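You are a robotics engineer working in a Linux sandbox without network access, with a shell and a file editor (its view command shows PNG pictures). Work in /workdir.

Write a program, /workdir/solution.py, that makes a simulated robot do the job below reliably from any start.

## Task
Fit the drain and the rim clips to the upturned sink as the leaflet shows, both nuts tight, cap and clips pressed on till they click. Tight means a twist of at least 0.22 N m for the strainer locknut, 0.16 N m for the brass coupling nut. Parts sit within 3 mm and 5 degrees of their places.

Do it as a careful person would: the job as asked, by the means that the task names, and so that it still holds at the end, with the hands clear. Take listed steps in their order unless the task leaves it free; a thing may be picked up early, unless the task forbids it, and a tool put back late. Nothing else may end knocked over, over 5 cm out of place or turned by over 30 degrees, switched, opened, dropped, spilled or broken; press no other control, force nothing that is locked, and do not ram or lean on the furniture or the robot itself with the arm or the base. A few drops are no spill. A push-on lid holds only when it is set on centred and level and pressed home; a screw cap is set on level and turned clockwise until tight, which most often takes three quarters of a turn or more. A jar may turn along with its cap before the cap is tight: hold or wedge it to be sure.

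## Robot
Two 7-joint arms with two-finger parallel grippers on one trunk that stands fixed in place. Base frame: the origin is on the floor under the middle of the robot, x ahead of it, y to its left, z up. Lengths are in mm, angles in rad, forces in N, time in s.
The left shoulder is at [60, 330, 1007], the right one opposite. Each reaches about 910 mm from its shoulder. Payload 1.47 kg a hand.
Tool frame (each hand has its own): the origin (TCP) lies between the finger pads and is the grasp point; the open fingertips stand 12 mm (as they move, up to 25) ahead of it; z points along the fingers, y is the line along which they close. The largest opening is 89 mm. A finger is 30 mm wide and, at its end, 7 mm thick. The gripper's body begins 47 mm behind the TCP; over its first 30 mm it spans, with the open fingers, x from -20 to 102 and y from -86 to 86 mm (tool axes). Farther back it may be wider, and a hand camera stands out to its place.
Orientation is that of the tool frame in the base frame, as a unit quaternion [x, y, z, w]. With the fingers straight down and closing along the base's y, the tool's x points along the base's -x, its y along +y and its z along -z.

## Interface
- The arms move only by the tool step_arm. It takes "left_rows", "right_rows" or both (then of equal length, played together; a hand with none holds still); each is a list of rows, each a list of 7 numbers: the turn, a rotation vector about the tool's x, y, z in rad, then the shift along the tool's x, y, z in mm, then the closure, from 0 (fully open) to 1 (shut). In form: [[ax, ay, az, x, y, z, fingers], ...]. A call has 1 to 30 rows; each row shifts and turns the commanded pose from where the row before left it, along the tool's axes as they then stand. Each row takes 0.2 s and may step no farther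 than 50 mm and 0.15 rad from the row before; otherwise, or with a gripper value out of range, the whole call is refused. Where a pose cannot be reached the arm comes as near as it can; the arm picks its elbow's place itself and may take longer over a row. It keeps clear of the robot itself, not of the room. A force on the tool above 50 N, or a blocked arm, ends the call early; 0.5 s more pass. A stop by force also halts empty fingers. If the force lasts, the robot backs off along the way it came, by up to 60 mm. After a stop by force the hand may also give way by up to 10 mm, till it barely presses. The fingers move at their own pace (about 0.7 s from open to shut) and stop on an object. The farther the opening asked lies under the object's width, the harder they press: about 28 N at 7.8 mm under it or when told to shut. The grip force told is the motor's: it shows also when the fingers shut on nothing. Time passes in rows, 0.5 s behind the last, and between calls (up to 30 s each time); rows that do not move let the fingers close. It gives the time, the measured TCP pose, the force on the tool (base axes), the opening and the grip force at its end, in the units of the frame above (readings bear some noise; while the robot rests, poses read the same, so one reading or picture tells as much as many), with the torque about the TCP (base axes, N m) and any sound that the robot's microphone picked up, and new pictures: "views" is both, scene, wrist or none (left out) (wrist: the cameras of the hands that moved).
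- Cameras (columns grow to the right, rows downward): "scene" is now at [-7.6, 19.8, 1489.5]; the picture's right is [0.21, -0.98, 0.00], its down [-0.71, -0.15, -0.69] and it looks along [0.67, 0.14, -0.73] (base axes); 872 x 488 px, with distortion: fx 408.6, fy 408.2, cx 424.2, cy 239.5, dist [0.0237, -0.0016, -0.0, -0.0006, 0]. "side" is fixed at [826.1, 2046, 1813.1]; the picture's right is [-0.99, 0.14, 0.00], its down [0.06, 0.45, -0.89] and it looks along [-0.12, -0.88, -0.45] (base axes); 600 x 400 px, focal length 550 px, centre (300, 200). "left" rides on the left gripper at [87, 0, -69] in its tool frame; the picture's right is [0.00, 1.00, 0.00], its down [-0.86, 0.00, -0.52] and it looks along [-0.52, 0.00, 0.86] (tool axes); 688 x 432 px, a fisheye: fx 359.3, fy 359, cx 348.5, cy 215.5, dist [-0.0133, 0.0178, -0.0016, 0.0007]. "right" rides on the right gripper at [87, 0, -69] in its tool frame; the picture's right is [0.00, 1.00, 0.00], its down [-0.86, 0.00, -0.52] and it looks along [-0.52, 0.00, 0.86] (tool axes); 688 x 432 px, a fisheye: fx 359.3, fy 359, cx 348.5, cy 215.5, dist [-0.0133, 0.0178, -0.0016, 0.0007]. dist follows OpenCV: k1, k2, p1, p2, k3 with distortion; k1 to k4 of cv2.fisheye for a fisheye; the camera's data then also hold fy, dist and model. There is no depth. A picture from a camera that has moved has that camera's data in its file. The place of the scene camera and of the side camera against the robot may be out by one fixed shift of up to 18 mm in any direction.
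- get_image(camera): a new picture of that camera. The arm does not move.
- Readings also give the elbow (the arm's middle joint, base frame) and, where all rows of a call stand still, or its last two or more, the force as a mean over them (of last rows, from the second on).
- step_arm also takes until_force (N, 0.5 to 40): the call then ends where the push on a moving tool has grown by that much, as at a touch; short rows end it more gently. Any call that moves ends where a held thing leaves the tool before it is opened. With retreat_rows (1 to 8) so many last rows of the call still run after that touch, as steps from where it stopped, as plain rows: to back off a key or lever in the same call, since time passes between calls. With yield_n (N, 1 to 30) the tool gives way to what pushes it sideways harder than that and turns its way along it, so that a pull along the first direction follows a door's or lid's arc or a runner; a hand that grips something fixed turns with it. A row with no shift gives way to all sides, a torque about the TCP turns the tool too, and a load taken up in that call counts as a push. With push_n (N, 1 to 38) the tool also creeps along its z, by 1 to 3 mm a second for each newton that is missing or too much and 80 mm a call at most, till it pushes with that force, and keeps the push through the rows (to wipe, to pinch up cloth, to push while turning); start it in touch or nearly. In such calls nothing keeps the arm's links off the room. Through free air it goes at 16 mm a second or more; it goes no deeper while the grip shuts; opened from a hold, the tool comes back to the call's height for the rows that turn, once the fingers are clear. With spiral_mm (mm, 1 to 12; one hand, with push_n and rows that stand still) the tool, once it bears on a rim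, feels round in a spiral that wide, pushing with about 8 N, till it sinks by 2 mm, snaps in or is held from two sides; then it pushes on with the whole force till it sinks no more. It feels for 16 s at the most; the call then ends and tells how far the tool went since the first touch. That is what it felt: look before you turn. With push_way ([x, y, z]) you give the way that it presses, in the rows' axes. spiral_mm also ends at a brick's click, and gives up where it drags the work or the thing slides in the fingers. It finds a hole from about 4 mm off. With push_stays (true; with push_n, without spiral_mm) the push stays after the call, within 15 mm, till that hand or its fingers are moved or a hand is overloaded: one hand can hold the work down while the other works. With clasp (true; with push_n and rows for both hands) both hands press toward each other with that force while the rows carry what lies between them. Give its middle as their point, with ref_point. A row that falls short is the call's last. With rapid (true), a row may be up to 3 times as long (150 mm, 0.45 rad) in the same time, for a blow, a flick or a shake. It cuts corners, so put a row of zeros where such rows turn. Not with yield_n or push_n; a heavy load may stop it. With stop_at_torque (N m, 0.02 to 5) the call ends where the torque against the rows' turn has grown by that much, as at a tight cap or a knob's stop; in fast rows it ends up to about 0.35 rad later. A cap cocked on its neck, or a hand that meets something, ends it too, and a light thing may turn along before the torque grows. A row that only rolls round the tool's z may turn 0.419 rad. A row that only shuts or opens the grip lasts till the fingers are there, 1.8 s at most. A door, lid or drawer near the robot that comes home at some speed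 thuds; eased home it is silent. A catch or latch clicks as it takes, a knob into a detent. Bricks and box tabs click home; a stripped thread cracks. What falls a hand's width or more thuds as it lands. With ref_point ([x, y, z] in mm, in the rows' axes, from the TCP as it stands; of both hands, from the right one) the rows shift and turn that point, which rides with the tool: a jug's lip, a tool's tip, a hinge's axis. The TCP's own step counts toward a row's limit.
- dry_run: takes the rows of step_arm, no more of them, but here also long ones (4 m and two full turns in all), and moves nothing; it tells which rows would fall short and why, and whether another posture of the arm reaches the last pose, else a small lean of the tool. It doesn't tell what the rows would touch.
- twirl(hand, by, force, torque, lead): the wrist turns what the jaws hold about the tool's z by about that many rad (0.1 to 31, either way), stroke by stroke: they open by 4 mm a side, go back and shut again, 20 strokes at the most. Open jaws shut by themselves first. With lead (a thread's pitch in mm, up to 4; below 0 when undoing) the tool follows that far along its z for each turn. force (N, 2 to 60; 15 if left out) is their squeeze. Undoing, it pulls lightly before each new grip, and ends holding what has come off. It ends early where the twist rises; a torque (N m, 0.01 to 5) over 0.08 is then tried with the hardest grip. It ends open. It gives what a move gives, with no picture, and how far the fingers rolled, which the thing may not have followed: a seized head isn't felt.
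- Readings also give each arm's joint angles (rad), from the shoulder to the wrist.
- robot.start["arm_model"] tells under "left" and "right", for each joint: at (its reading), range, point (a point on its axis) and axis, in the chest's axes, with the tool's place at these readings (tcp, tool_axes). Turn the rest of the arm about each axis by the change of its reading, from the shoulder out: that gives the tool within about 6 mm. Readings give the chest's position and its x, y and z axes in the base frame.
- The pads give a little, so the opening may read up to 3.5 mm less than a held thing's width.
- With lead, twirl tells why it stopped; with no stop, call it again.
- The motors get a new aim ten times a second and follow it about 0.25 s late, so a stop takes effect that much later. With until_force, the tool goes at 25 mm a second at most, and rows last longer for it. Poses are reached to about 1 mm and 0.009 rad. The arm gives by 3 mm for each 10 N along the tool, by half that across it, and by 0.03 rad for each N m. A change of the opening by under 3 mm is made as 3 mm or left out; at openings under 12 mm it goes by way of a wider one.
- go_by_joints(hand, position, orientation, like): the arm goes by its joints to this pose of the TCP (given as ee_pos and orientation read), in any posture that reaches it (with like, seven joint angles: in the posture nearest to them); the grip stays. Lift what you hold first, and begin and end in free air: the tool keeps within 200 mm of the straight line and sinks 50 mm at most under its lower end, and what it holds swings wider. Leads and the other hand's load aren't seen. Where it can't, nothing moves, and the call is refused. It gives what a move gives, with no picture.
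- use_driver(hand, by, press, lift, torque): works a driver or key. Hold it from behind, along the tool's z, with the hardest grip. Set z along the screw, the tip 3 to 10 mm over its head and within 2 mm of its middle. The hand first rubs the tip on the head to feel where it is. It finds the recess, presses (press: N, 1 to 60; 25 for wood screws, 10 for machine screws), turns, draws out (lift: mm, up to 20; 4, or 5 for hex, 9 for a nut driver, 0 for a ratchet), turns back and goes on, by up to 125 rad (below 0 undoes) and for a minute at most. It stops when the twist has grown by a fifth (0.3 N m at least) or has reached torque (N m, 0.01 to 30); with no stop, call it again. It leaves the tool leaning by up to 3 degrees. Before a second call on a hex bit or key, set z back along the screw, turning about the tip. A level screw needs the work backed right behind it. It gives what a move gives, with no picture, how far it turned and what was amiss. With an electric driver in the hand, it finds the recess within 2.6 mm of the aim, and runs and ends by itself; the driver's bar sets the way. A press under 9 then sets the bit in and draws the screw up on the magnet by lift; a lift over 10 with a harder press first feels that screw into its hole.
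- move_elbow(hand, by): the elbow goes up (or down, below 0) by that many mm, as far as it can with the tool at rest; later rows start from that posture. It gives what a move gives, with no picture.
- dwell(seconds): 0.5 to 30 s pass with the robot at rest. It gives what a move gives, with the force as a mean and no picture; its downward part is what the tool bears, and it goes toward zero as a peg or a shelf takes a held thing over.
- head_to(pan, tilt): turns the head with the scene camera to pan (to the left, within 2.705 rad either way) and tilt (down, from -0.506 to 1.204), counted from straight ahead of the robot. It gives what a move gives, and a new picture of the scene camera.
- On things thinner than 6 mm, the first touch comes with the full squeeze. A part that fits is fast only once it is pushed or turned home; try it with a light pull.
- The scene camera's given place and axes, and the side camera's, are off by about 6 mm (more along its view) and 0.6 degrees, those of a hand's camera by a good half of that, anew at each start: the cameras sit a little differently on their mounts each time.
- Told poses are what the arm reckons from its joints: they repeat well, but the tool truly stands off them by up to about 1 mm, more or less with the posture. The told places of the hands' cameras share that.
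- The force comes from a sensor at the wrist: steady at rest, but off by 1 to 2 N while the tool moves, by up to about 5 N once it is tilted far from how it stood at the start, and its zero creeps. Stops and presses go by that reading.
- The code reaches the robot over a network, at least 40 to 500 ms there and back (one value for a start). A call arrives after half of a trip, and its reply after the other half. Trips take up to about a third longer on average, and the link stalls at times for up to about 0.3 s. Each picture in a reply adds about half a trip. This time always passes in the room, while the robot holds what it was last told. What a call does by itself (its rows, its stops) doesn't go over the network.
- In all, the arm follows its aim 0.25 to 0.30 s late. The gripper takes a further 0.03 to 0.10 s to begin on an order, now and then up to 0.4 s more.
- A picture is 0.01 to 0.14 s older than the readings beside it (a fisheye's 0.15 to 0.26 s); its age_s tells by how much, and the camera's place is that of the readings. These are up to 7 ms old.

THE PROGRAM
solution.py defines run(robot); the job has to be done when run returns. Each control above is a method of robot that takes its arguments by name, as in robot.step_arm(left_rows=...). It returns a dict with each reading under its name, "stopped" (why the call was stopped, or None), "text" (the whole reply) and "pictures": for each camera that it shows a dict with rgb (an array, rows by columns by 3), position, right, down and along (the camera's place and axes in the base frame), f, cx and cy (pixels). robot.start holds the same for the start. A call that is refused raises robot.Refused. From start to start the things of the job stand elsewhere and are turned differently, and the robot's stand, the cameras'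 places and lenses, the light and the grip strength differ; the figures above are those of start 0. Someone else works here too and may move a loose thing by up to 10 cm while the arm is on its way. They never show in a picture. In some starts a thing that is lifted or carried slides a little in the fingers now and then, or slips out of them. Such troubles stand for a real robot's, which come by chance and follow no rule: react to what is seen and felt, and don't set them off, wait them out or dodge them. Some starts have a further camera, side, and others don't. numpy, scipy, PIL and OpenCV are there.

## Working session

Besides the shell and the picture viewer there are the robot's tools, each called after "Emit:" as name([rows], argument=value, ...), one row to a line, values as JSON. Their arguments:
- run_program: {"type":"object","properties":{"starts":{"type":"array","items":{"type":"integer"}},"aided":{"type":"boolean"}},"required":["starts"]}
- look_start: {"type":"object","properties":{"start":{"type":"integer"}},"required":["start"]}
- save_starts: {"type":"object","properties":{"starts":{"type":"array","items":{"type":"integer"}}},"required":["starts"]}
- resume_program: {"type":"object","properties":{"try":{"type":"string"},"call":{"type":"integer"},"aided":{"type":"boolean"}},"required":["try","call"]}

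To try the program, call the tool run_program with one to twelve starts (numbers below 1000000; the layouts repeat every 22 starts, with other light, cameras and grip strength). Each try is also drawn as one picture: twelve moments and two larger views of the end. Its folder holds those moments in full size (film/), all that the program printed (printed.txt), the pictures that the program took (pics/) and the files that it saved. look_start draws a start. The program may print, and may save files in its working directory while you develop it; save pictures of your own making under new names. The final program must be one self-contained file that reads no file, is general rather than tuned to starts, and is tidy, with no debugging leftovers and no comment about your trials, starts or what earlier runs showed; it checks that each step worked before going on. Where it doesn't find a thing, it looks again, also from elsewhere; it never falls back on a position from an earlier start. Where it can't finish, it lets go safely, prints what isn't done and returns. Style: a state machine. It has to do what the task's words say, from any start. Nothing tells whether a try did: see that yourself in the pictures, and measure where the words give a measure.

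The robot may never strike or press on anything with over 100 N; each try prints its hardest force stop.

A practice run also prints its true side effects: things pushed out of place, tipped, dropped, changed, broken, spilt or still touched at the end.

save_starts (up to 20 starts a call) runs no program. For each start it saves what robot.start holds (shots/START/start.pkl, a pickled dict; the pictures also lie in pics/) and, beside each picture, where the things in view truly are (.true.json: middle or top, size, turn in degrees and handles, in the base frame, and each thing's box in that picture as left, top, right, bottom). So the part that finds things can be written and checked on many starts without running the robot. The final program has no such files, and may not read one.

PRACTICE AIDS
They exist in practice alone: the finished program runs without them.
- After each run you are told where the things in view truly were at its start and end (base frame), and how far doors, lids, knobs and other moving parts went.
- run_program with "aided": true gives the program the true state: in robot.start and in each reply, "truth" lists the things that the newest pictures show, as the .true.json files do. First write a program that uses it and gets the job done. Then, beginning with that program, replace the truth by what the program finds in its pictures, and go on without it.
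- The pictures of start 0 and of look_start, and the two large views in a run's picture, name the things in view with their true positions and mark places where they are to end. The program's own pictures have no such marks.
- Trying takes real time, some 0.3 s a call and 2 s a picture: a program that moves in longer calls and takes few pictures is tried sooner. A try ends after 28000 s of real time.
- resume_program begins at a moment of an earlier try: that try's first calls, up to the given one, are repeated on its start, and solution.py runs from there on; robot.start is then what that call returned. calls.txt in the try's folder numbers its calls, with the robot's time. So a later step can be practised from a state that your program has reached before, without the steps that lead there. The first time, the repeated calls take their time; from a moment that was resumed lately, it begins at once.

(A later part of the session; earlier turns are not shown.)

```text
END 911.2 left: []

start 66: the program ran to its end; ended at 1236 s after 551 calls; force stops 0; side effects: none; picture: runs/026_start66/film.png
truly, at the start (base frame, mm): rubber drain gasket middle [590.0, 345.0, 762.0], turned -90.0 degrees; fiber friction ring middle [590.0, 437.0, 761.0], turned -90.0 degrees; flanged tailpiece washer middle [685.0, 437.0, 766.0], turned -90.0 degrees; chrome tailpiece middle [764.0, -78.0, 789.0], turned -62.0 degrees; strainer locknut middle [685.0, 345.0, 766.0], turned -90.0 degrees; brass coupling nut middle [590.0, -177.0, 760.0], turned -90.0 degrees; pipe dust cap middle [590.0, -85.0, 760.0], turned -90.0 degrees; sink rim clip middle [779.0, 425.0, 759.0], turned -31.0 degrees; sink rim clip middle [571.0, 562.0, 759.0], turned 90.0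 degrees; sink rim clip middle [705.0, -292.0, 759.0], turned -113.0 degrees; sink rim clip middle [765.0, -135.0, 759.0], turned 110.0 degrees; upturned bar sink middle [710.0, 130.0, 824.0], turned -90.0 degrees; sink kit board middle [710.0, 130.0, 750.0], turned -90.0 degrees
truly, at the end (base frame, mm): rubber drain gasket middle [710.0, 130.0, 854.0], turned -102.0 degrees; fiber friction ring middle [709.0, 130.0, 857.0], turned -116.0 degrees; flanged tailpiece washer middle [710.0, 131.0, 900.0], turned -113.0 degrees; chrome tailpiece middle [710.0, 131.0, 935.0], turned -44.0 degrees; strainer locknut middle [710.0, 130.0, 865.0], turned -125.0 degrees; brass coupling nut middle [710.0, 130.0, 895.0], turned -68.0 degrees; pipe dust cap middle [710.0, 131.0, 969.0], turned -77.0 degrees; sink rim clip middle [770.0, 265.0, 776.0], turned 90.0 degrees; sink rim clip middle [650.0, 265.0, 776.0], turned 90.0 degrees; sink rim clip middle [770.0, -5.0, 776.0], turned -89.0 degrees; sink rim clip middle [650.0, -5.0, 776.0], turned -90.0 degrees
t 0.0 [649.6 288.9 799.1] f [ 0.1  0.  -0.5] part [649.7 266.3  18.4]
   look 63 l [649.7 288.8 799.3] -90/60/0 q [-0.4  1.3  1.6 -2.4]
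   in hand rim clip [649.7 266.1 790.8] sl 4 sc 0.76 err [0.7 0.1 0.8] tilt 3 slid [-0.6  0.1  0.5] [-0.1 -4.4 -0.1]
   sight True [710.2 130.9 752. ] 0.0 [[709.0, 130.0, 824.0]]
1200 insert
   feel left 3.8 [650.5 289.1 784.2] f [ 0.  -0.2  0.5] part [650.4 265.8   4.5]
1204 release
1209 inspect
   look 64 l [649.4 315.1 829. ] -89/60/0 q [-0.4  1.2  1.6 -2.4]
   on_place rim clip [650.7 266.  779.7] sl 0 sc 0.80 err [0.7 1.  2.7] tilt 0
1212 press_home
   feel left 5.9 [647.7 268.6 827.8] f [-0.1  0.1  0. ]  
   > 1222.7 ['heard: snap'] 
   press 26 5.5 [ -2.4  -0.8 -14.5] [647.9 268.5 826.2] clicks 2
1225 inspect
   look 65 l [649.8 315.4 828.6] -90/60/0 q [-0.4  1.2  1.6 -2.4]
   on_place rim clip [650.7 266.  777.9] sl 0 sc 0.81 err [0.7 1.  1.9] tilt 0
rim clip fitted
1230 begin
1230 finish
1236 report
All parts are fitted.

                                                                                                                                                                                                                                                                                                                                                                                                                                                                                                                                                                                                                                                                                                                                                                                                                                                                                                                                                                                                                                                                                                                                                                                                                                                                                                                                                                                                                                                                                                                                                            
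END 1236.2 left: []

start 72: the program ran to its end; ended at 1567 s after 644 calls; force stops 0; side effects: none; picture: runs/026_start72/film.png
truly, at the start (base frame, mm): rubber drain gasket middle [590.0, 345.0, 762.0], turned -90.0 degrees; fiber friction ring middle [590.0, 437.0, 761.0], turned -90.0 degrees; flanged tailpiece washer middle [685.0, 437.0, 766.0], turned -90.0 degrees; chrome tailpiece middle [746.0, -198.0, 789.0], turned -58.0 degrees; strainer locknut middle [685.0, 345.0, 766.0], turned -90.0 degrees; brass coupling nut middle [590.0, -177.0, 760.0], turned -90.0 degrees; pipe dust cap middle [590.0, -85.0, 760.0], turned -90.0 degrees; sink rim clip middle [737.0, 446.0, 759.0], turned 149.0 degrees; sink rim clip middle [605.0, 554.0, 759.0], turned 88.0 degrees; sink rim clip middle [537.0, -122.0, 752.0], turned 176.0 degrees; sink rim clip middle [756.0, -139.0, 759.0], turned 50.0 degrees; upturned bar sink middle [710.0, 130.0, 824.0], turned -90.0 degrees
truly, at the end (base frame, mm): rubber drain gasket middle [708.0, 132.0, 854.0], turned -109.0 degrees; fiber friction ring middle [708.0, 132.0, 857.0], turned -117.0 degrees; chrome tailpiece middle [709.0, 132.0, 935.0], turned 43.0 degrees; strainer locknut middle [708.0, 132.0, 865.0], turned -113.0 degrees; brass coupling nut middle [708.0, 132.0, 895.0], turned -162.0 degrees; pipe dust cap middle [709.0, 132.0, 969.0], turned -74.0 degrees; sink rim clip middle [648.0, 267.0, 776.0], turned 90.0 degrees; sink rim clip middle [768.0, 267.0, 776.0], turned -90.0 degrees; sink rim clip middle [649.0, -3.0, 776.0], turned -90.0 degrees; sink rim clip middle [769.0, -3.0, 776.0], turned -89.0 degrees
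t 0.0 [647.2 291.  799.6] f [-0.9  1.6 -0.2] part [647.2 268.1  18.7]
   look 69 l [647.1 291.2 799.5] -90/60/0 q [ 0.7  0.5  1.1 -2.1]
   in hand rim clip [647.1 268.6 791.9] sl 0 sc 0.75 err [ 0.1  0.6 -1.1] tilt 0 slid [ 0.1 -0.  -0.3] [-0.1 -0.4  0. ]
   sight True [708. 133. 752.] 0.1 [[708.0, 132.0, 824.0]]
1530 insert
   feel left 1.9 [647.9 290.4 783.4] f [-1.3  1.3  0.5] part [648.  267.6   3. ]
1533 release
1538 inspect
   look 70 l [647.5 317.  829.4] -90/60/0 q [ 0.7  0.5  1.2 -2.1]
   on_place rim clip [648.1 268.3 778. ] sl 1 sc 0.78 err [0.1 1.3 1. ] tilt 0
1541 press_home
   feel left 8.0 [644.9 270.7 826.6] f [-1.3  0.5  0.7]  
   > 1552.7 ['heard: snap'] 
   press 26 4.3 [ -3.9   0.1 -19. ] [644.4 271.  825.4] clicks 2
1555 inspect
   look 71 l [647.7 317.9 828.9] -90/60/0 q [ 0.7  0.4  1.2 -2.1]
   on_place rim clip [648.  268.2 776.9] sl 1 sc 0.82 err [0.  1.2 0.9] tilt 0
rim clip fitted
1560 begin
1560 finish
1567 report
All parts are fitted.

                                                                                                                                                                                                                                                                                                                                                                                                                                                                                                                                                                                                                                                                                                                                                                                                                                                                                                                                                                                                                                                                                                                                                                                                                                                                                                                                                                                                                                                                             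                                                                               
END 1567.0 left: []

start 84: the program ran to its end; ended at 1106 s after 464 calls; force stops 0; side effects: none; picture: runs/026_start84/film.png
truly, at the start (base frame, mm): rubber drain gasket middle [590.0, 345.0, 762.0], turned -90.0 degrees; fiber friction ring middle [590.0, 437.0, 761.0], turned -90.0 degrees; flanged tailpiece washer middle [685.0, 437.0, 766.0], turned -90.0 degrees; chrome tailpiece middle [719.0, -65.0, 789.0], turned -162.0 degrees; strainer locknut middle [685.0, 345.0, 766.0], turned -90.0 degrees; brass coupling nut middle [590.0, -177.0, 760.0], turned -90.0 degrees; pipe dust cap middle [782.0, -60.0, 760.0], turned -178.0 degrees; sink rim clip middle [693.0, 554.0, 759.0], turned 129.0 degrees; sink rim clip middle [627.0, 576.0, 752.0], turned 90.0 degrees; sink rim clip middle [534.0, -211.0, 752.0], turned -173.0 degrees; sink rim clip middle [731.0, -156.0, 759.0], turned -41.0 degrees
truly, at the end (base frame, mm): rubber drain gasket middle [710.0, 130.0, 854.0], turned -116.0 degrees; fiber friction ring middle [710.0, 131.0, 857.0], turned -123.0 degrees; chrome tailpiece middle [709.0, 130.0, 935.0], turned -137.0 degrees; strainer locknut middle [710.0, 130.0, 865.0], turned -123.0 degrees; brass coupling nut middle [710.0, 130.0, 895.0], turned -69.0 degrees; pipe dust cap middle [709.0, 130.0, 969.0], turned -163.0 degrees; sink rim clip middle [771.0, 265.0, 776.0], turned 90.0 degrees; sink rim clip middle [651.0, 266.0, 776.0], turned 89.0 degrees; sink rim clip middle [649.0, -4.0, 776.0], turned -89.0 degrees; sink rim clip middle [769.0, -5.0, 776.0], turned -90.0 degrees
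 sl 0 sc 0.77 err [ 0.3  0.5 -1.2] tilt 0 slid [-0.  -0.   0.1] [ 0.  -0.1  0.1]
   sight True [709.6 131.1 752. ] -0.3 [[710.0, 130.0, 824.0]]
1063 insert
   feel left 0.0 [651.1 289.  784.4] f [-1.  -0.4  3.7] part [651.1 266.5   3.4]
1067 release
1071 inspect
   look 59 l [651.1 315.7 828.6] -90/60/0 q [ 1.3 -0.4  1.2 -1.6]
   on_place rim clip [651.  267.  778.1] sl 0 sc 0.79 err [0.  1.  1.1] tilt 0
1074 press_home
   feel left 6.3 [648.2 269.3 826.6] f [-0.1 -0.5  1.5]  
   press 26 4.3 [ -3.3   0.3 -19. ] [647.8 269.5 826.6] clicks 1
   > 1089.9 ['heard: snap'] 
   push 38 [-1.7  0.2 -9.9] [648.5 269.5 829.2] f [-0.7 -0.4  0.5] gap 0.0 clicks 2
1091 inspect
   look 60 l [650.2 315.3 828.9] -90/60/0 q [ 1.3 -0.4  1.1 -1.6]
   on_place rim clip [650.9 266.4 776. ] sl 0 sc 0.78 err [-0.1  0.4 -0. ] tilt 0
rim clip fitted
1096 begin
1096 finish
   swing left [ 510.4  560.3 1111.9] [-0.5 -0.3 -0.   2.1  0.   0.8 -0. ]  off 0.02
1106 report
All parts are fitted.

                                                                                                                                                                                                                                                                                                                                                                                                                                                                                                                                                                                                                                                                                                                                                                                                                                                                                                                                                                                                                                                                                                                                                                                                                                                                                                                                                                                                                                                                             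                                                                               
END 1105.8 left: []

start 67: the program ran to its end; ended at 938 s after 342 calls; force stops 0; side effects: none; picture: runs/026_start67/film.png
truly, at the start (base frame, mm): rubber drain gasket middle [590.0, 345.0, 762.0], turned -90.0 degrees; fiber friction ring middle [590.0, 437.0, 761.0], turned -90.0 degrees; flanged tailpiece washer middle [685.0, 437.0, 766.0], turned -90.0 degrees; chrome tailpiece middle [685.0, -85.0, 789.0], turned -90.0 degrees; strainer locknut middle [685.0, 345.0, 766.0], turned -90.0 degrees; brass coupling nut middle [590.0, -177.0, 760.0], turned -90.0 degrees; pipe dust cap middle [590.0, -85.0, 760.0], turned -90.0 degrees; sink rim clip middle [686.0, 512.0, 759.0], turned 148.0 degrees; sink rim clip middle [669.0, 540.0, 759.0], turned -41.0 degrees; sink rim clip middle [763.0, -219.0, 759.0], turned -35.0 degrees; sink rim clip middle [762.0, -116.0, 759.0], turned -154.0 degrees; upturned bar sink middle [710.0, 130.0, 824.0], turned -90.0 degrees; sink kit board middle [710.0, 130.0, 750.0], turned -90.0 degrees
truly, at the end (base frame, mm): rubber drain gasket middle [709.0, 131.0, 854.0], turned -116.0 degrees; fiber friction ring middle [709.0, 131.0, 857.0], turned -120.0 degrees; flanged tailpiece washer middle [669.0, -142.0, 758.0], turned -141.0 degrees; chrome tailpiece middle [669.0, -142.0, 793.0], turned -95.0 degrees; strainer locknut middle [708.0, 131.0, 865.0], turned -114.0 degrees; brass coupling nut middle [590.0, -177.0, 760.0], turned -90.0 degrees; pipe dust cap middle [590.0, -85.0, 760.0], turned -90.0 degrees; sink rim clip middle [686.0, 512.0, 759.0], turned 148.0 degrees; sink rim clip middle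 [669.0, 540.0, 759.0], turned -41.0 degrees; sink rim clip middle [762.0, -219.0, 759.0], turned -35.0 degrees; sink rim clip middle [762.0, -116.0, 759.0], turned -154.0 degrees
218.2] 0.64; tailpi [ 669.6 -139.7] 0.61; flange [711.2 130.2] 0.57; rim cl [685.7 512.3] 0.83; rim cl [669.5 540.2] 0.80
   survey coupli [ 591.2 -175.6] 0.71; cap [591.9 -83.7] 0.51; rim cl [ 764.2 -114.6] 0.77; rim cl [ 763.8 -218.2] 0.64; tailpi [ 669.6 -139.7] 0.61; flange [711.2 130.2] 0.57; rim cl [685.7 512.3] 0.83; rim cl [669.5 540.2] 0.80; flange [734.1   0.5] 0.47
911 plan
911 approach left 30/60/0 w 41.20000000000001 c 1.7 stage
   swing left [ 702.3  -18.3 1032.9] [ 1.4  1.  -1.2  1.3 -0.   0.8  1.3]  off 0.02
   look 65 l [701.9 -17.9 922.7] 30/60/0 q [-1.2 -0.   0.7  1.4]
   study None
!! flanged washer, approach: it is not where it was seen
930 give_up
930 finish
   swing left [ 509.4  558.9 1032.3] [-0.5 -0.3 -0.   2.3 -0.   0.5  0. ]  off 0.01
938 report
Not done: flanged washer, tailpiece, coupling nut, cap, rim clip, rim clip, rim clip, rim clip

                                                                                                                                                                                                                                                                                                                                                                                                                                                                                                                                                                                                                                                                                                                                                                                                                                                                                                                                                                                                                                                                                                                                                                                                                                                                                                                                                                                            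                                                                                                                                                                
END 937.7 left: ['flanged washer', 'tailpiece', 'coupling nut', 'cap', 'rim clip', 'rim clip', 'rim clip', 'rim clip']
```

```bash
cd /workdir; for s in 70 74 80 87 69 81 83 85 66 72 84 67; do echo "== $s"; awk '/flanged washer fitted/{f=1} f{print} /tailpiece fitted|step_back/{exit}' runs/026_start$s/printed.txt | grep -A4 " push_on" | grep -E "feel|push |>|!!" | cut -c1-175 | head -8; done
```

```text
== 70
   feel left 6.6 [699.  123.2 964.9] f [ 0.  -0.3  1.1] part [708.9 130.  153.2]
   > 377.9 ['the right tool went since the first touch: [0.5, -0.6, -8.1]'] stopped in row 8 (right hand): it sank and bears again, or is held from two sides; the commanded po
   push 19 [ -0.  -0. -10.] [699.4 122.7 957. ] f [ 0.3 -0.4  2.2] gap 37.6 clicks 0
== 74
   feel left 7.1 [700.6  74.8 964.4] f [-0.3  0.7  0.4] part [710.5  80.8 153.6]
   > 414.9 ['the right tool went since the first touch: [-0.7, 3.0, -2.8]'] 
   push 19 [ -0.  -0. -10.] [699.7  78.3 962. ] f [ 1.5 -2.8  3. ] gap 37.7 clicks 0
!! tailpiece, push_on: it does not go on
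   feel left 7.9 [692.4  71.7 965. ] f [-0.2  0.8  0.7] part [702.3  77.6 154.8]
   > 454.8 ['the right tool went since the first touch: [2.1, 3.4, -6.0]'] 
   push 22 [ -0.  -0. -10.] [692.4  75.1 959.7] f [1.6 1.7 3.5] gap 37.7 clicks 0
!! tailpiece, push_on: it does not go on
== 80
   feel left 5.6 [703.  122.1 964. ] f [-0.3  0.1  0.6] part [712.5 128.5 152.7]
   > 415.9 ['the right tool went since the first touch: [1.4, 3.8, -3.5]'] 
   push 19 [ -0.  -0. -10.] [704.8 125.3 960.5] f [-1.6  0.6  3.1] gap 37.2 clicks 0
!! tailpiece, push_on: it does not go on
   feel left 4.1 [698.4 120.1 963.5] f [-0.6  0.2  0. ] part [707.8 125.8 153.3]
   > 449.4 ['the right tool went since the first touch: [0.9, -3.0, -4.1]'] 
   push 22 [ -0.  -0. -10.] [698.8 116.8 959.4] f [4.4 0.2 3.4] gap 37.2 clicks 0
!! tailpiece, push_on: it does not go on
== 87
   feel left 6.9 [701.7 123.9 965.4] f [ 0.2 -0.3  0.4] part [711.  130.5 154.3]
   > 389.8 ['the right tool went since the first touch: [1.9, 2.4, -1.1]'] 
   push 19 [ -0.  -0. -10.] [703.4 125.7 964.1] f [-1.   2.7  2.7] gap 37.6 clicks 0
!! tailpiece, push_on: it does not go on
   feel left 7.3 [699.8 122.1 964.1] f [ 0.4 -0.1  0.6] part [709.5 129.1 153.8]
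   > 428.8 ['the right tool went since the first touch: [1.7, 1.6, -2.8]'] 
   push 22 [ -0.  -0. -10.] [701.1 123.3 961.1] f [-0.3  2.2  2.3] gap 37.6 clicks 0
!! tailpiece, push_on: it does not go on
== 69
   feel left 7.6 [699.9  75.3 965.3] f [ 0.9 -0.6  1.3] part [709.7  81.3 153.6]
   > 430.9 ['the right tool went since the first touch: [-1.7, 1.2, -4.4]'] 
   push 19 [ -0.  -0. -10.] [697.   76.8 961. ] f [ 2.2 -1.4  3. ] gap 37.2 clicks 0
!! tailpiece, push_on: it does not go on
   feel left 4.2 [693.8  73.2 964.2] f [ 1.2 -0.8  1.3] part [702.2  78.1 152.7]
   > 465.7 ['the right tool went since the first touch: [-0.9, -6.1, -3.7]'] 
   push 22 [ -0.  -0. -10.] [691.5  68.  960.7] f [ 4.  -2.2  4.6] gap 37.2 clicks 0
!! tailpiece, push_on: it does not go on
== 81
   feel left 6.7 [699.3 123.6 965.1] f [-0.3  0.2 -0.1] part [709.5 131.  153.7]
   > 400.6 ['the right tool went since the first touch: [-1.7, -0.9, -9.6]'] stopped in row 8 (right hand): it sank and bears again, or is held from two sides; the commanded p
   push 19 [ -0.  -0. -10.] [697.5 122.7 955.3] f [0.2 0.3 0.6] gap 37.1 clicks 0
== 83
   feel left 5.8 [701.6  73.6 965. ] f [ 0.8  0.3 -0.1] part [711.8  79.6 152.9]
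   > 444.7 ['the right tool went since the first touch: [3.5, 4.1, -4.5]'] 
   push 19 [ -0.  -0. -10.] [704.9  77.9 960.5] f [-0.8 -2.5  2.7] gap 37.6 clicks 0
== 85
   feel left 5.5 [698.6  73.1 964.8] f [-0.4  0.8  0.7] part [708.9  79.1 153.1]
   > 366.3 ['the right tool went since the first touch: [1.5, 0.4, -7.8]'] stopped in row 8 (right hand): it sank and bears again, or is held from two sides; the commanded pos
   push 19 [ -0.  -0. -10.] [700.2  73.6 956.6] f [-0.7  0.5  2.2] gap 37.6 clicks 0
== 66
   feel left 4.5 [700.2 123.2 964.2] f [0.2 1.3 0.1] part [710.6 130.4 153.2]
   > 568.1 ['the right tool went since the first touch: [-0.4, 3.0, -7.6]'] 
   push 25 [ -0.  -0. -10.] [700.3 124.4 956.9] f [-1.4  2.4  1.8] gap 37.1 clicks 0
== 72
   feel left 6.8 [701.2 123.8 964.4] f [-1.2 -1.1 -0.5] part [710.8 130.6 153.5]
   > 486.9 ['the right tool went since the first touch: [-1.1, 5.8, -6.6]'] 
   push 19 [ -0.  -0. -10.] [699.7 129.4 958. ] f [1.9 0.6 2.6] gap 37.6 clicks 0
== 84
   feel left 6.9 [704.5 124.2 964.6] f [0.2 0.5 0.5] part [713.  130.8 153.7]
   > 406.5 ['the right tool went since the first touch: [-2.8, 1.0, -8.3]'] stopped in row 8 (right hand): it sank and bears again, or is held from two sides; the commanded po
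   push 19 [ -0.  -0. -10.] [701.9 125.  956.1] f [0.2 0.7 0.8] gap 37.7 clicks 0
== 67
   feel left 6.9 [700.3 125.7 965.5] f [-0.3 -1.   0.7] part [709.2 132.1 154. ]
   > 394.3 ['the right tool went since the first touch: [1.0, 1.1, -1.3]'] 
   push 19 [ -0.  -0. -10.] [701.4 127.2 964. ] f [ 0.9 -2.4  3. ] gap 37.2 clicks 0
!! tailpiece, push_on: it does not go on
   feel left 4.8 [700.1 123.8 964.3] f [ 0.  -0.9  0.7] part [709.  130.6 153.9]
   > 429.4 ['the right tool went since the first touch: [-0.2, 3.9, -3.9]'] 
   push 22 [ -0.  -0. -10.] [699.5 127.5 960.3] f [ 2.5 -0.8  2.4] gap 37.2 clicks 0
!! tailpiece, push_on: it does not go on
```

```bash
cd /workdir; ls; ls runs | tail -20; wc src/*.py; cat src/s5.py
```

```text
__pycache__
dev
pics
runs
shots
solution.py
src
start0
tools_list.py
022_start60
022_start61
022_start63
022_start64
022_start65
023_start52
024_start47
025_start59
026_start66
026_start67
026_start69
026_start70
026_start72
026_start74
026_start80
026_start81
026_start83
026_start84
026_start85
026_start87
  392  2270 16797 src/s1.py
  226  1426 11848 src/s2.py
  228  1576 12240 src/s3.py
  491  2921 23551 src/s4.py
  644  3287 29144 src/s5.py
 1981 11480 93580 total


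# ---------------------------------------------------------------- the job

MOST_SETBACKS, MOST_STATES = 12, 160    # for one part

# Where to try a part that does not go on: ahead of the hand, where the camera is less sure, and aside.
RIM_TAPS = sorted((np.array([ahead + aside % 2 / 2, 0.9 * aside, 0])
                   for ahead in range(-4, 4) for aside in range(-2, 3)),
                  key=lambda tap: np.hypot(0.6 * tap[0], tap[1]))[:21]
TAB_TAPS = [ahead * X for ahead in (0, -0.7, 0.7, -1.4, 1.4, -2.1, 2.1, -2.8, 2.8)]


@dataclass(eq=False)
class Step:
    """One part to be fitted."""
    kind: Kind
    hand: str
    home: np.ndarray      # its pose in the sink's frame
    placed: bool = False  # whether it was let go of at its place
    fast: bool = False    # whether it has been felt or heard to be fast
    lost: bool = False    # whether its last setback was a fall
    stuck: bool = False   # whether it would not come off again
    presses: int = 0      # how often it has been pressed since it was gripped
    setbacks: int = 0
    searches: int = 0
    states: int = 0


class Job:
    """The state machine. A state is a method that does its part and returns the next state."""

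    def __init__(self, robot):
        self.robot = robot
        self.arms = {hand: Arm(robot, hand) for hand in ("left", "right")}
        self.steps = [Step(kind, kind.hand, pose(kind.home * Z)) for kind in DRAIN_PARTS]
        self.steps += [Step(CLIP, "left" if tab[1] > 0 else "right", pose(tab)) for tab in TABS]
        self.scene = Scene(pose([710, 130, BOARD_TOP]))
        self.arm = self.arms["left"]    # the arm at work
        self.part = None                # the loose part that it is after
        self.hold = None                # how it will grip that
        self.staging = None             # the pose to which it moves that first, if any
        self.clicks = 0                 # how many clicks had been heard when it was gripped
        self.wary = False               # whether an arm has met something unseen during this step

    @property
    def step(self):
        return self.steps[0]

    @property
    def place(self):
        return self.scene.sink @ self.step.home

    def clicks_heard(self):
        return sum(arm.clicks for arm in self.arms.values())

    def run(self):
        state = self.locate
        while state:
            try:
                state = self.watched(state())
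            except (Trouble, self.robot.Refused) as trouble:
                state = self.after(trouble, state)

    def watched(self, state):
        """Keeps a step from going round in circles."""
        if self.steps:
            self.step.states += 1
            if self.step.states > MOST_STATES and state not in (self.finish, self.report, None):
                return self.give_up
        return state

    def after(self, trouble, state):
        """The state that follows a setback."""
        print(f"{self.step.kind.name if self.steps else 'end'}, {state.__name__}: {trouble}")
        if state == self.finish:
            return self.report
        if state == self.give_up or not self.steps:
            return self.finish
        self.step.setbacks += 1
        self.step.lost = isinstance(trouble, Dropped)
        if self.step.lost:
            self.step.placed = length((self.arm.at - self.place)[:2, 3]) < 60
        elif state in (self.plan, self.approach, self.grasp, self.lift):
            self.part.tries += 1
            if state != self.plan:
                self.scene.spoilt.append(self.part.at @ self.hold.wish.tool)
        if self.step.setbacks > MOST_SETBACKS:
            return self.give_up
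        return self.locate if state == self.locate else self.recover

    # ---- moving about

    def parking(self, arm):
        place = apply(self.scene.board, [-200, 430 * arm.side, 270])
        return pose(place, tool_axes(arm.bearing(place), 30 * DEG))

    def travel(self, arm, goal):
        """Takes an arm over everything to a pose. Tells whether it got there."""
        care = {"until_force": 15} if self.wary else {}
        if not arm.follow(Relief(self.scene).route(arm, arm.within_reach(goal)), **care):
            self.wary = self.wary or arm.was_overloaded()
            raise Trouble(arm.stopped)
        return arm.is_there()

    def change_posture(self, arm, poses, least):
        """Swings an arm, high over the first of some poses, into a posture with more leeway for them."""
        top = max(at[2, 3] + solid.skin(50)[:, 2].max() for shape, at in self.scene.assembly()
                  for solid in shape.solids)
        start, end = (arm.within_reach(shifted(at, max(top + 135 - at[2, 3], 0) * Z), 40)
                      for at in (arm.aim, poses[0]))
        postures = arm.postures([end, *poses], least)
        if postures:
            self.travel(arm, start)
            arm.swing_to(end, postures)

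    def go(self, arm, goal, *then):
        """Takes an arm to a pose, in a posture from which it can go on through others."""
        way = Relief(self.scene).route(arm, arm.within_reach(goal))
        leeway = arm.leeway(arm.joints, [arm.aim, *way, *then])
        if leeway < (0.2 if arm.held else 0.4):
            self.change_posture(arm, [goal, *then], leeway + 0.1)
        if not self.travel(arm, goal):
            self.change_posture(arm, [goal], 0)
            if not self.travel(arm, goal):
                raise Trouble("the arm fell short")

    def park(self, arm):
        if not arm.parked:
            self.go(arm, self.parking(arm))
            arm.parked = True

    def take_turn(self, hand):
        """Gets the other arm out of the way."""
        for arm in self.arms.values():
            if arm.hand != hand:
                self.arm = arm
                self.park(arm)
        self.arm = self.arms[hand]
        return self.arm

    def clear(self, tool):
        """A pose, raised as far as the gripper needs."""
        rise = Relief(self.scene).lift(tool, self.arm.gap, WIDEST * (1 - self.arm.closure))
        return shifted(tool, max(rise + 1, 0) * Z)

    def stance(self, tool):
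        """Where the tool is when it holds the step's part at its place, from its pose in the part's frame."""
        seat = best_seat(self.arm, Relief(self.scene), self.step.kind, tool, self.place)
        if seat is None:
            raise Trouble("the hand cannot get to its place")
        return seat @ tool

    def way_on(self, tool):
        """The tool poses that lead there: one that shows the place past the part, one just over it, the last."""
        kind, seat = self.step.kind, self.stance(tool)
        hover = shifted(seat, (kind.entry - kind.home + 4) * Z)
        ahead = turn(tool_angles(hover)[0] * Z) @ X
        return self.clear(shifted(hover, 12 * Z - kind.stand_off * ahead)), hover, seat

    # ---- finding things

    def locate(self):
        """Finds the sink, and with it the board."""
        left, right = self.arms.values()
        right.swing_to(self.parking(right), right.postures([self.parking(right)]))
        for across in (0, 200, -150):
            tool = outlook(apply(self.scene.board, across * Y), 0, 31 * DEG, 380)
            left.swing_to(tool, left.postures([tool]))
            sink = find_sink(left.look())
            if sink is not None:
                self.scene, right.parked = Scene(sink), True
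                return self.begin
        raise Trouble("the sink is not in sight")

    def begin(self):
        """Starts on the next part."""
        self.wary = False
        if not self.steps:
            return self.finish
        return self.plan if self.scene.loose and not self.arms[self.step.hand].parked else self.search

    def outlooks(self):
        """Where to look for a part, the likeliest places first: (hand, target, tilt, distance)."""
        side = self.arms[self.step.hand].side
        spots = [(-10, 270, 31, 380), (-50, 350, 15, 340), (-10, 0, 31, 400), (-150, 160, 10, 340),
                 (120, 250, 45, 380), (-10, -270, 31, 380), (-150, -160, 10, 340), (120, -250, 45, 380),
                 (-20, 540, 31, 380), (-20, -540, 31, 380)]
        return [("left" if y * side >= 0 else "right", apply(self.scene.board, [x, y * side, 0]), tilt, distance)
                for x, y, tilt, distance in spots]

    def search(self):
        """Looks over the bench, from one place after another, until the part is seen."""
        step, outlooks = self.step, self.outlooks()
        if step.searches >= 2 * len(outlooks):
            return self.give_up
        hand, target, tilt, distance = outlooks[step.searches % len(outlooks)]
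        step.searches += 1
        arm = self.take_turn(hand)
        arm.open_to(WIDEST)
        self.go(arm, outlook(target, 0, tilt * DEG, distance))
        view, astray = arm.look(), step.setbacks > 0 or step.searches > 1
        kinds = [kind for kind in DRAIN_PARTS + [CLIP] if any(s.kind is kind for s in self.steps)]
        self.scene.survey(view, [k for k in kinds if k.hand in (hand, "")], self.scene.sites(hand), False)
        if astray:
            self.scene.survey(view, [step.kind], self.scene.sites(), True)
        if self.candidates():
            return self.plan
        return self.inspect if step.searches % len(outlooks) == 3 else self.search

    def candidates(self):
        """The loose parts that could serve for this step.

        Those that keep failing wait for a longer search. Clips stay on their side while they can.
        """
        parts = [part for part in self.scene.loose
                 if part.kind is self.step.kind and 2 * (part.tries - 1) <= self.step.searches]
        if self.step.kind is not CLIP:
            return sorted(parts, key=lambda part: -part.score)[:1]
        side = self.arms[self.step.hand].side
        near = [part for part in parts if apply(inverse(self.scene.board), part.middle)[1] * side > 0]
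        return near or (parts if self.step.searches > 5 else [])

    def is_round_drain(self, part):
        """Whether a part is the gasket and sits round the drain, where it clings."""
        place = apply(inverse(self.scene.sink), part.middle)
        return part.kind is GASKET and length(place[:2]) < 18 and place[2] < DRAIN_TOP - 5

    # ---- fetching

    def choose(self, parts):
        """Settles on one of some parts and on a hold, or on moving it to where one can be had."""
        fitter = self.arms[self.step.hand]
        reliefs = {part: Relief(self.scene, part) for part in parts}
        holds = {part: best_hold(fitter, reliefs[part], [] if part.perched else fitting_grips(part.kind), part.at)
                 for part in parts}
        for part in sorted(parts, key=lambda p: (p.score < SURE, p.tries, holds[p].cost if holds[p] else 99)):
            carriers = sorted(self.arms.values(), key=lambda arm: arm is not fitter)
            way = (fitter, holds[part], None) if holds[part] else plan_shift(
                self.scene, reliefs[part], part, carriers, fitter)
            if way:
                arm, self.hold, self.staging = way
                self.part = part
                return self.take_turn(arm.hand)
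        return None

    def plan(self):
        parts = self.candidates()
        if not parts:
            return self.search
        if self.is_round_drain(parts[0]):
            self.scene.loose.remove(parts[0])
            self.step.placed = True
            return self.press_ring
        if self.choose(parts):
            return self.approach
        self.part = min(parts, key=lambda part: part.tries)
        arm = self.take_turn(self.step.hand)
        arm.open_to(WIDEST)
        self.go(arm, self.clear(outlook(self.part.middle, arm.bearing(self.part.middle), 35 * DEG, 230)))
        self.study()
        self.scene.spoilt.clear()
        if self.choose([self.part]):
            return self.approach
        raise Trouble("there is no way to get hold of it")

    def study(self):
        """Takes a close look at the part that the arm is after."""
        view, part = self.arm.look(), self.part
        seen = self.scene.on_place(view, part.kind, self.step.home) if part.perched else self.scene.study(view, part)
        if seen is None:
            self.scene.loose.remove(part)
            raise Trouble("it is not where it was seen")
        part.at, part.score = part.kind.spun_like(seen.at, part.at), seen.score

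    def approach(self):
        """Brings the open fingers before the part, and looks again till it lies as expected."""
        for attempt in range(4):
            arm, grip, before = self.arm, self.hold.grip, self.part.at
            tool = before @ grip.tool
            then = self.way_on(grip.tool) if self.staging is None else [self.staging @ grip.tool]
            arm.open_to(self.hold.opening)
            self.go(arm, approach_to(tool), tool, shifted(tool, 100 * Z), *then)
            self.study()
            same = hold(arm, Relief(self.scene, self.part), self.hold.wish, self.part.at)
            if same and is_near(tool, self.part.at @ same.grip.tool):
                self.hold = same
                return self.grasp
            if (attempt or self.part.tries) and is_near(before, self.part.at, 5, 10):
                self.part.at = before
                return self.grasp
            if not self.choose([self.part]):
                break
            if self.arm is arm and is_near(tool, self.part.at @ self.hold.grip.tool):
                return self.grasp
        raise Trouble("its pose is not clear")

    def grasp(self):
        arm, part, grip = self.arm, self.part, self.hold.grip
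        tool = part.at @ grip.tool
        arm.open_to(self.hold.opening)
        arm.move(approach_to(tool))
        arm.bring(np.zeros(3), approach_to(tool)[:3, 3])
        goal = shifted(tool, (arm.aim - approach_to(tool))[:3, 3] - (1.5 if part.kind is GASKET else 0) * Z)
        try:
            if arm.feel(goal, 5) > 3:
                raise Trouble("something is in the way of the fingers")
            arm.shut(grip.width)
        except Trouble:
            arm.let_go(self.hold.opening)
            arm.withdraw(approach_to(arm.at))
            raise
        self.scene.loose.remove(part)
        self.clicks, self.step.placed, self.step.presses = self.clicks_heard(), False, 0
        short = apply(inverse(tool), arm.at[:3, 3]) * [1, 0, 1]
        arm.held, arm.width = Part(part.kind, shifted(inverse(grip.tool), -short)), grip.width
        return self.lift

    def lift(self):
        """Raises the part gently, so that nothing comes along that it is caught on."""
        arm, start = self.arm, self.arm.at
        if not arm.feel(shifted(start, 20 * Z), 4.5 if arm.held.kind is CLIP else 7):
            return self.carry if self.staging is None else self.set_down
        arm.move(start)
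        arm.let_go(self.hold.opening)
        arm.withdraw(approach_to(arm.at))
        self.step.placed = self.step.stuck = length((start - self.place)[:2, 3]) < 45
        if not self.step.placed:
            self.scene.loose.append(self.part)
        raise Trouble("it is stuck")

    def set_down(self):
        """Puts the held part where it can be gripped anew, or else back where it was."""
        arm, part = self.arm, self.part
        if self.staging is None:
            part.tries += 1
        else:
            part.at, part.perched = self.staging, False
        tool = part.at @ inverse(arm.held.at)
        self.go(arm, shifted(tool, 20 * Z))
        arm.feel(shifted(tool, -3 * Z), 3)
        arm.let_go(arm.width + 10)
        self.scene.loose.append(part)
        arm.withdraw(approach_to(arm.at))
        if self.staging is None and part.kind in (TAILPIECE, BRASS_NUT):
            return self.step_back
        return self.plan

    def step_back(self):
        """Takes up the last step again, as its part is loose and may have been knocked."""
        last = self.scene.fitted.pop()
        self.steps.insert(0, Step(last.kind, last.kind.hand, last.at, placed=True))
        return self.inspect

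    # ---- setting on

    def way_ahead(self):
        """The way on for the part as it is held. If there is none, it is to go back where it lay."""
        try:
            return self.way_on(inverse(self.arm.held.at))
        except Trouble:
            self.staging = self.part.at
            raise

    def take_aim(self, doubt):
        """Measures the part in the hand and its place in one picture. Returns how far they were off."""
        arm, step, view = self.arm, self.step, self.arm.look()
        before = view.tool @ arm.held.at
        seen = find_in_hand(view, step.kind, before)
        if seen is None:
            raise Trouble("it cannot be made out in the fingers")
        arm.held.at = inverse(view.tool) @ seen.at
        if not self.scene.sight(view, step.kind, step.home, doubt, [(step.kind.shape, seen.at)]) and doubt > 1:
            raise Trouble("its place cannot be made out")
        return np.linalg.norm(apply(seen.at, step.kind.skin) - apply(before, step.kind.skin), axis=1).max()

    def carry(self):
        """Takes the part to where the camera sees both it and its place."""
        self.go(self.arm, *self.way_ahead())
        self.take_aim(3)
        return self.align

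    def align(self):
        """Holds the part just over its place, and makes sure that it has not slid meanwhile."""
        arm = self.arm
        for _ in range(4):
            hover = self.way_ahead()[1]
            if arm.feel(hover, 8) > 3:
                raise Trouble("something is in its way")
            if not arm.is_there():
                self.go(arm, hover)
            if self.take_aim(0.6) < 2.5:
                arm.move(self.way_ahead()[1])
                return self.push_on if self.step.kind is TAILPIECE else self.insert
        raise Trouble("it keeps sliding in the fingers")

    def insert(self):
        """Lowers the part. Where it comes to bear too high, tries again a little to the side."""
        arm, kind = self.arm, self.step.kind
        foot, centre = arm.held.at[:3, 3], self.place[:3, 3] - kind.home * Z
        sag = apply(arm.aim, foot)[2] - apply(arm.aim @ arm.held.at, kind.skin)[:, 2].min()
        centre[2] += 0 if kind.is_round else sag
        level, spot, ends = kind.entry + 3, centre, []
        taps, ahead = RIM_TAPS if kind.is_round else TAB_TAPS, turn(tool_angles(arm.aim)[0] * Z)
        while kind is not GASKET and len(ends) < len(taps):
            offset = ahead @ taps[len(ends)] * (1.3 if kind is CAP else 1)
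            arm.bring(foot, spot + offset + level * Z)
            arm.feel(shifted(arm.aim, (kind.home - level - 2) * Z), 5 if kind in (CAP, CLIP) else 3.5)
            end = apply(arm.at, foot)[2] - centre[2]
            if end < kind.deep or (kind is WASHER and ends and end < max(ends) - 1.8):
                return self.release
            if ends and end < min(ends) - 6:
                spot, ends = spot + offset, []
            ends.append(end)
            level = end + 2.5
            arm.shift((level - apply(arm.aim, foot)[2] + centre[2]) * Z)
        if kind is GASKET:
            arm.bring(foot, centre + kind.deep * Z)
            return self.release
        raise Trouble("it does not go on")

    def push_on(self):
        """Lets the tailpiece feel for the washer's collar, and pushes it down over that."""
        arm, foot, centre = self.arm, self.arm.held.at[:3, 3], self.scene.sink[:3, 3]
        arm.bring(foot, centre + (TAILPIECE.entry + 3) * Z)
        arm.feel(shifted(arm.aim, -10 * Z), 3)
        arm.push(min(19 + 3 * self.step.setbacks, 28), -Z, spiral_mm=4)
        if apply(arm.at, foot)[2] > centre[2] + TAILPIECE.deep:
            raise Trouble("it does not go on")
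        return self.release

    def release(self):
        arm = self.arm
        arm.move(arm.at)
        self.step.placed = True
        arm.let_go(arm.width + 12)
        arm.withdraw(shifted(arm.at, 15 * Z) if self.step.kind is GASKET else approach_to(arm.at))
        return self.inspect

    # ---- fastening

    def look_at_place(self):
        """The step's part as it sits on its place, or None if two pictures don't show it."""
        step, kind = self.step, self.step.kind
        arm = self.take_turn("left" if kind is BRASS_NUT else step.hand)
        arm.open_to(WIDEST)
        tool = approach_to(self.stance(fitting_grips(FIBRE if kind is GASKET else kind)[0].tool))
        for back in (0, 30):
            self.go(arm, self.clear(tool @ pose(-back * (X + Z))))
            view = arm.look()
            if kind in (GASKET, FIBRE, LOCKNUT):
                self.scene.sight(view, kind, step.home, 1.5)
            part = self.scene.on_place(view, kind, step.home)
            if part:
                return part
        return None

    def inspect(self):
        """Looks at the part on its place, and decides what is left to do about it."""
        step, kind, part = self.step, self.step.kind, self.look_at_place()
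        step.placed = part is not None
        if part is None:
            step.fast = False
            return self.search
        offset = (part.at - self.place)[:3, 3]
        if kind in (CAP, CLIP) and self.clicks_heard() > self.clicks:
            step.fast = True
        is_on = step.fast or offset[2] < kind.deep - kind.home
        askew = (slant(part.at) > 10 * DEG or length(offset[:2]) > (7 if is_on else 4)
                 or (kind is WASHER and offset[2] > 2.2) or (step.presses > 1 and not step.fast))
        if askew and not step.stuck and not self.is_round_drain(part):
            step.placed, step.fast, part.perched = False, False, True
            self.scene.loose.append(part)
            raise Trouble("it sits askew")
        if step.fast or kind is WASHER or (kind in (FIBRE, TAILPIECE) and offset[2] < 1.8):
            step.fast = False
            if offset[2] > 3.5 or slant(part.at) > 10 * DEG:
                raise Trouble("it is not home")
            print(f"{kind.name} fitted")
            self.scene.fitted.append(Part(kind, self.steps.pop(0).home))
            return self.begin
        self.part = part
        return {GASKET: self.press_ring, FIBRE: self.press_ring, LOCKNUT: self.wind_locknut,
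                BRASS_NUT: self.wind_nut}.get(kind, self.press_home)

    def press_ring(self):
        """Pushes a ring down with a fingertip on either side, close to the drain so that they don't slip off."""
        step, arm = self.step, self.take_turn(self.step.hand)
        floor = self.scene.sink[:3, 3]
        heading = arm.bearing(floor) + (0, -70, 70)[step.presses % 3] * DEG
        over = pose(floor + (DRAIN_TOP + 5 + tip_of(60)) * Z, tool_axes(heading, 0))
        step.presses += 1

        def height():
            return arm.at[2, 3] - tip_of(arm.gap) - floor[2]
        arm.open_to(60)
        self.go(arm, over)
        arm.bring(np.zeros(3), over[:3, 3])
        arm.feel(shifted(arm.aim, -14 * Z))
        for width, end in ((NECK, THREAD_TOP + 1), (THREAD, step.kind.home + step.kind.height)):
            arm.let_go(width + 0.8)
            arm.move(arm.at)
            arm.feel(shifted(arm.aim, (end - height() - 1) * Z), 5)
            arm.press(30, height() - end)
            step.fast = height() < end + 2
            if not step.fast:
                break
        arm.let_go(70)
        arm.withdraw(over)
        if not step.fast:
            raise Trouble("it does not go down")
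        return self.inspect

    def wind_locknut(self):
        arm, width = self.arm, 2 * LOCKNUT.radius
        home = pose(self.place[:3, 3] + (tip_of(width) + 3) * Z, tool_axes(arm.bearing(self.place[:3, 3]), 0))
        tool = shifted(home, max(self.part.at[2, 3] - self.place[2, 3], 0) * Z)
        arm.open_to(width + 14)
        over = shifted(tool, 15 * Z)
        arm.move(over)
        arm.bring(np.zeros(3), over[:3, 3])
        arm.feel(shifted(arm.aim, -15 * Z))
        arm.shut(width)
        while not self.step.fast and arm.at[2, 3] > home[2, 3] - 2.5:
            left = (arm.at[2, 3] - home[2, 3] + 3) * np.pi
            arm.read(self.robot.twirl(hand=arm.hand, by=min(max(left, 5), 31), force=20, torque=0.3, lead=2),
                     restart=True)
            if arm.stopped:
                arm.shut(width)
                arm.follow([turned(arm.aim, -0.05 * row * Z, arm.aim[:3, 3]) for row in range(1, 13)],
                           stop_at_torque=0.33)
                self.step.fast = "torque" in (arm.stopped or "")
                break
        arm.move(arm.at)
        arm.let_go(width + 14)
        arm.withdraw(approach_to(arm.at))
        if not self.step.fast:
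            raise Trouble("it is not tight yet")
        return self.inspect

    def wind_nut(self):
        """Turns the coupling nut from the side, stroke by stroke, as the tailpiece stands over it."""
        arm, width, centre = self.arm, 2 * BRASS_NUT.radius, 13 * Z
        axis = np.append(self.part.at[:2, 3], self.place[2, 3] + 11.5)
        bearing, height = arm.bearing(axis), max(self.part.at[2, 3] - self.place[2, 3], 0)

        def at(twist, height):
            return pose(axis + height * Z, tool_axes(bearing + twist, 60 * DEG)) @ pose(-centre)

        def sweep(twist, height, pace, **options):
            ends = [[arm.twist(arm.aim @ pose(centre)), apply(arm.aim, centre)[2] - axis[2]], [twist, height]]
            count = int(abs(twist - ends[0][0]) / pace) + 2
            return arm.follow([at(*station) for station in np.linspace(*ends, count)[1:]], centre, **options)
        arm.open_to(width + 14)
        self.go(arm, approach_to(at(0, height)))
        if arm.feel(at(0, height)) > 3:
            raise Trouble("something is in the way of the fingers")
        stops = 0
        for _ in range(18):
            first, last = (20 * DEG, -25 * DEG) if stops else (72 * DEG, -73 * DEG)
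            if not any(sweep(first, height, 0.36, rapid=True) and arm.is_there() for _ in range(2)):
                break
            arm.shut(width)
            height = max(height - (first - last) / np.pi, 0)
            sweep(last, height, 0.05 if stops else 0.14, stop_at_torque=0.33)
            stops = stops + 1 if "torque" in (arm.stopped or "") else 0
            arm.let_go(width + 14)
            arm.aim = arm.at
            if stops == 2:
                break
        sweep(0, height, 0.14)
        arm.withdraw(approach_to(arm.at))
        self.step.fast = stops == 2
        if not self.step.fast:
            raise Trouble("it is not tight yet")
        return self.inspect

    def press_home(self):
        """Presses on the top of the tailpiece, the cap or a clip with the fingertips."""
        arm, kind, part = self.arm, self.step.kind, self.part
        gap, top = 27 if kind.is_round else 0, apply(part.at, kind.height * Z)
        self.scene.fitted.append(Part(kind, inverse(self.scene.sink) @ part.at))
        try:
            tool = best_press(arm, Relief(self.scene), top, gap)
            if tool is None:
                raise Trouble("the hand cannot get at it")
            arm.open_to(gap)
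            self.go(arm, shifted(tool, 10 * Z))
        finally:
            self.scene.fitted.pop()
        edge, clicks = apply(inverse(tool), top), arm.clicks
        self.step.presses += 1
        arm.bring(edge, top + 8 * Z)
        arm.feel(shifted(arm.aim, -16 * Z), 3)
        left = apply(arm.at, edge)[2] - self.place[2, 3] - kind.height
        way = arm.press(26, left - 0.5 if kind is TAILPIECE else left + 3)
        if arm.clicks == clicks and kind is not TAILPIECE:
            arm.push(38, way)
        left = apply(arm.at, edge)[2] - self.place[2, 3] - kind.height
        arm.withdraw(shifted(tool, 15 * Z))
        self.step.fast = left < 1.5 if kind is TAILPIECE else arm.clicks > clicks
        if not self.step.fast:
            raise Trouble("it does not go home")
        return self.inspect

    # ---- setbacks and the end

    def recover(self):
        """Lets things settle, then goes on from what the hand still holds."""
        arm = self.arm
        arm.aim = arm.at
        arm.wait(5)
        if arm.held:
            return self.carry if self.staging is None and self.step.setbacks % 3 else self.set_down
        arm.let_go(min(arm.gap + 12, WIDEST))
        self.step.searches = 0
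        if self.step.placed:
            return self.inspect
        return self.search if self.step.lost else self.plan

    def give_up(self):
        if self.arm.held:
            self.staging = None
            self.set_down()
        return self.finish

    def finish(self):
        """Lowers what is still held till it rests, lets go, and takes both hands clear."""
        for arm in self.arms.values():
            if arm.held:
                arm.held = None
                arm.feel(shifted(arm.at, (BOARD_TOP - arm.at[2, 3]) * Z), 3)
            if not arm.parked:
                arm.let_go(min(arm.gap + 12, WIDEST))
            self.park(arm)
        return self.report

    def report(self):
        names = [step.kind.name for step in self.steps]
        print("Not done: " + ", ".join(names) if names else "All parts are fitted.")


def run(robot):
    Job(robot).run()
```

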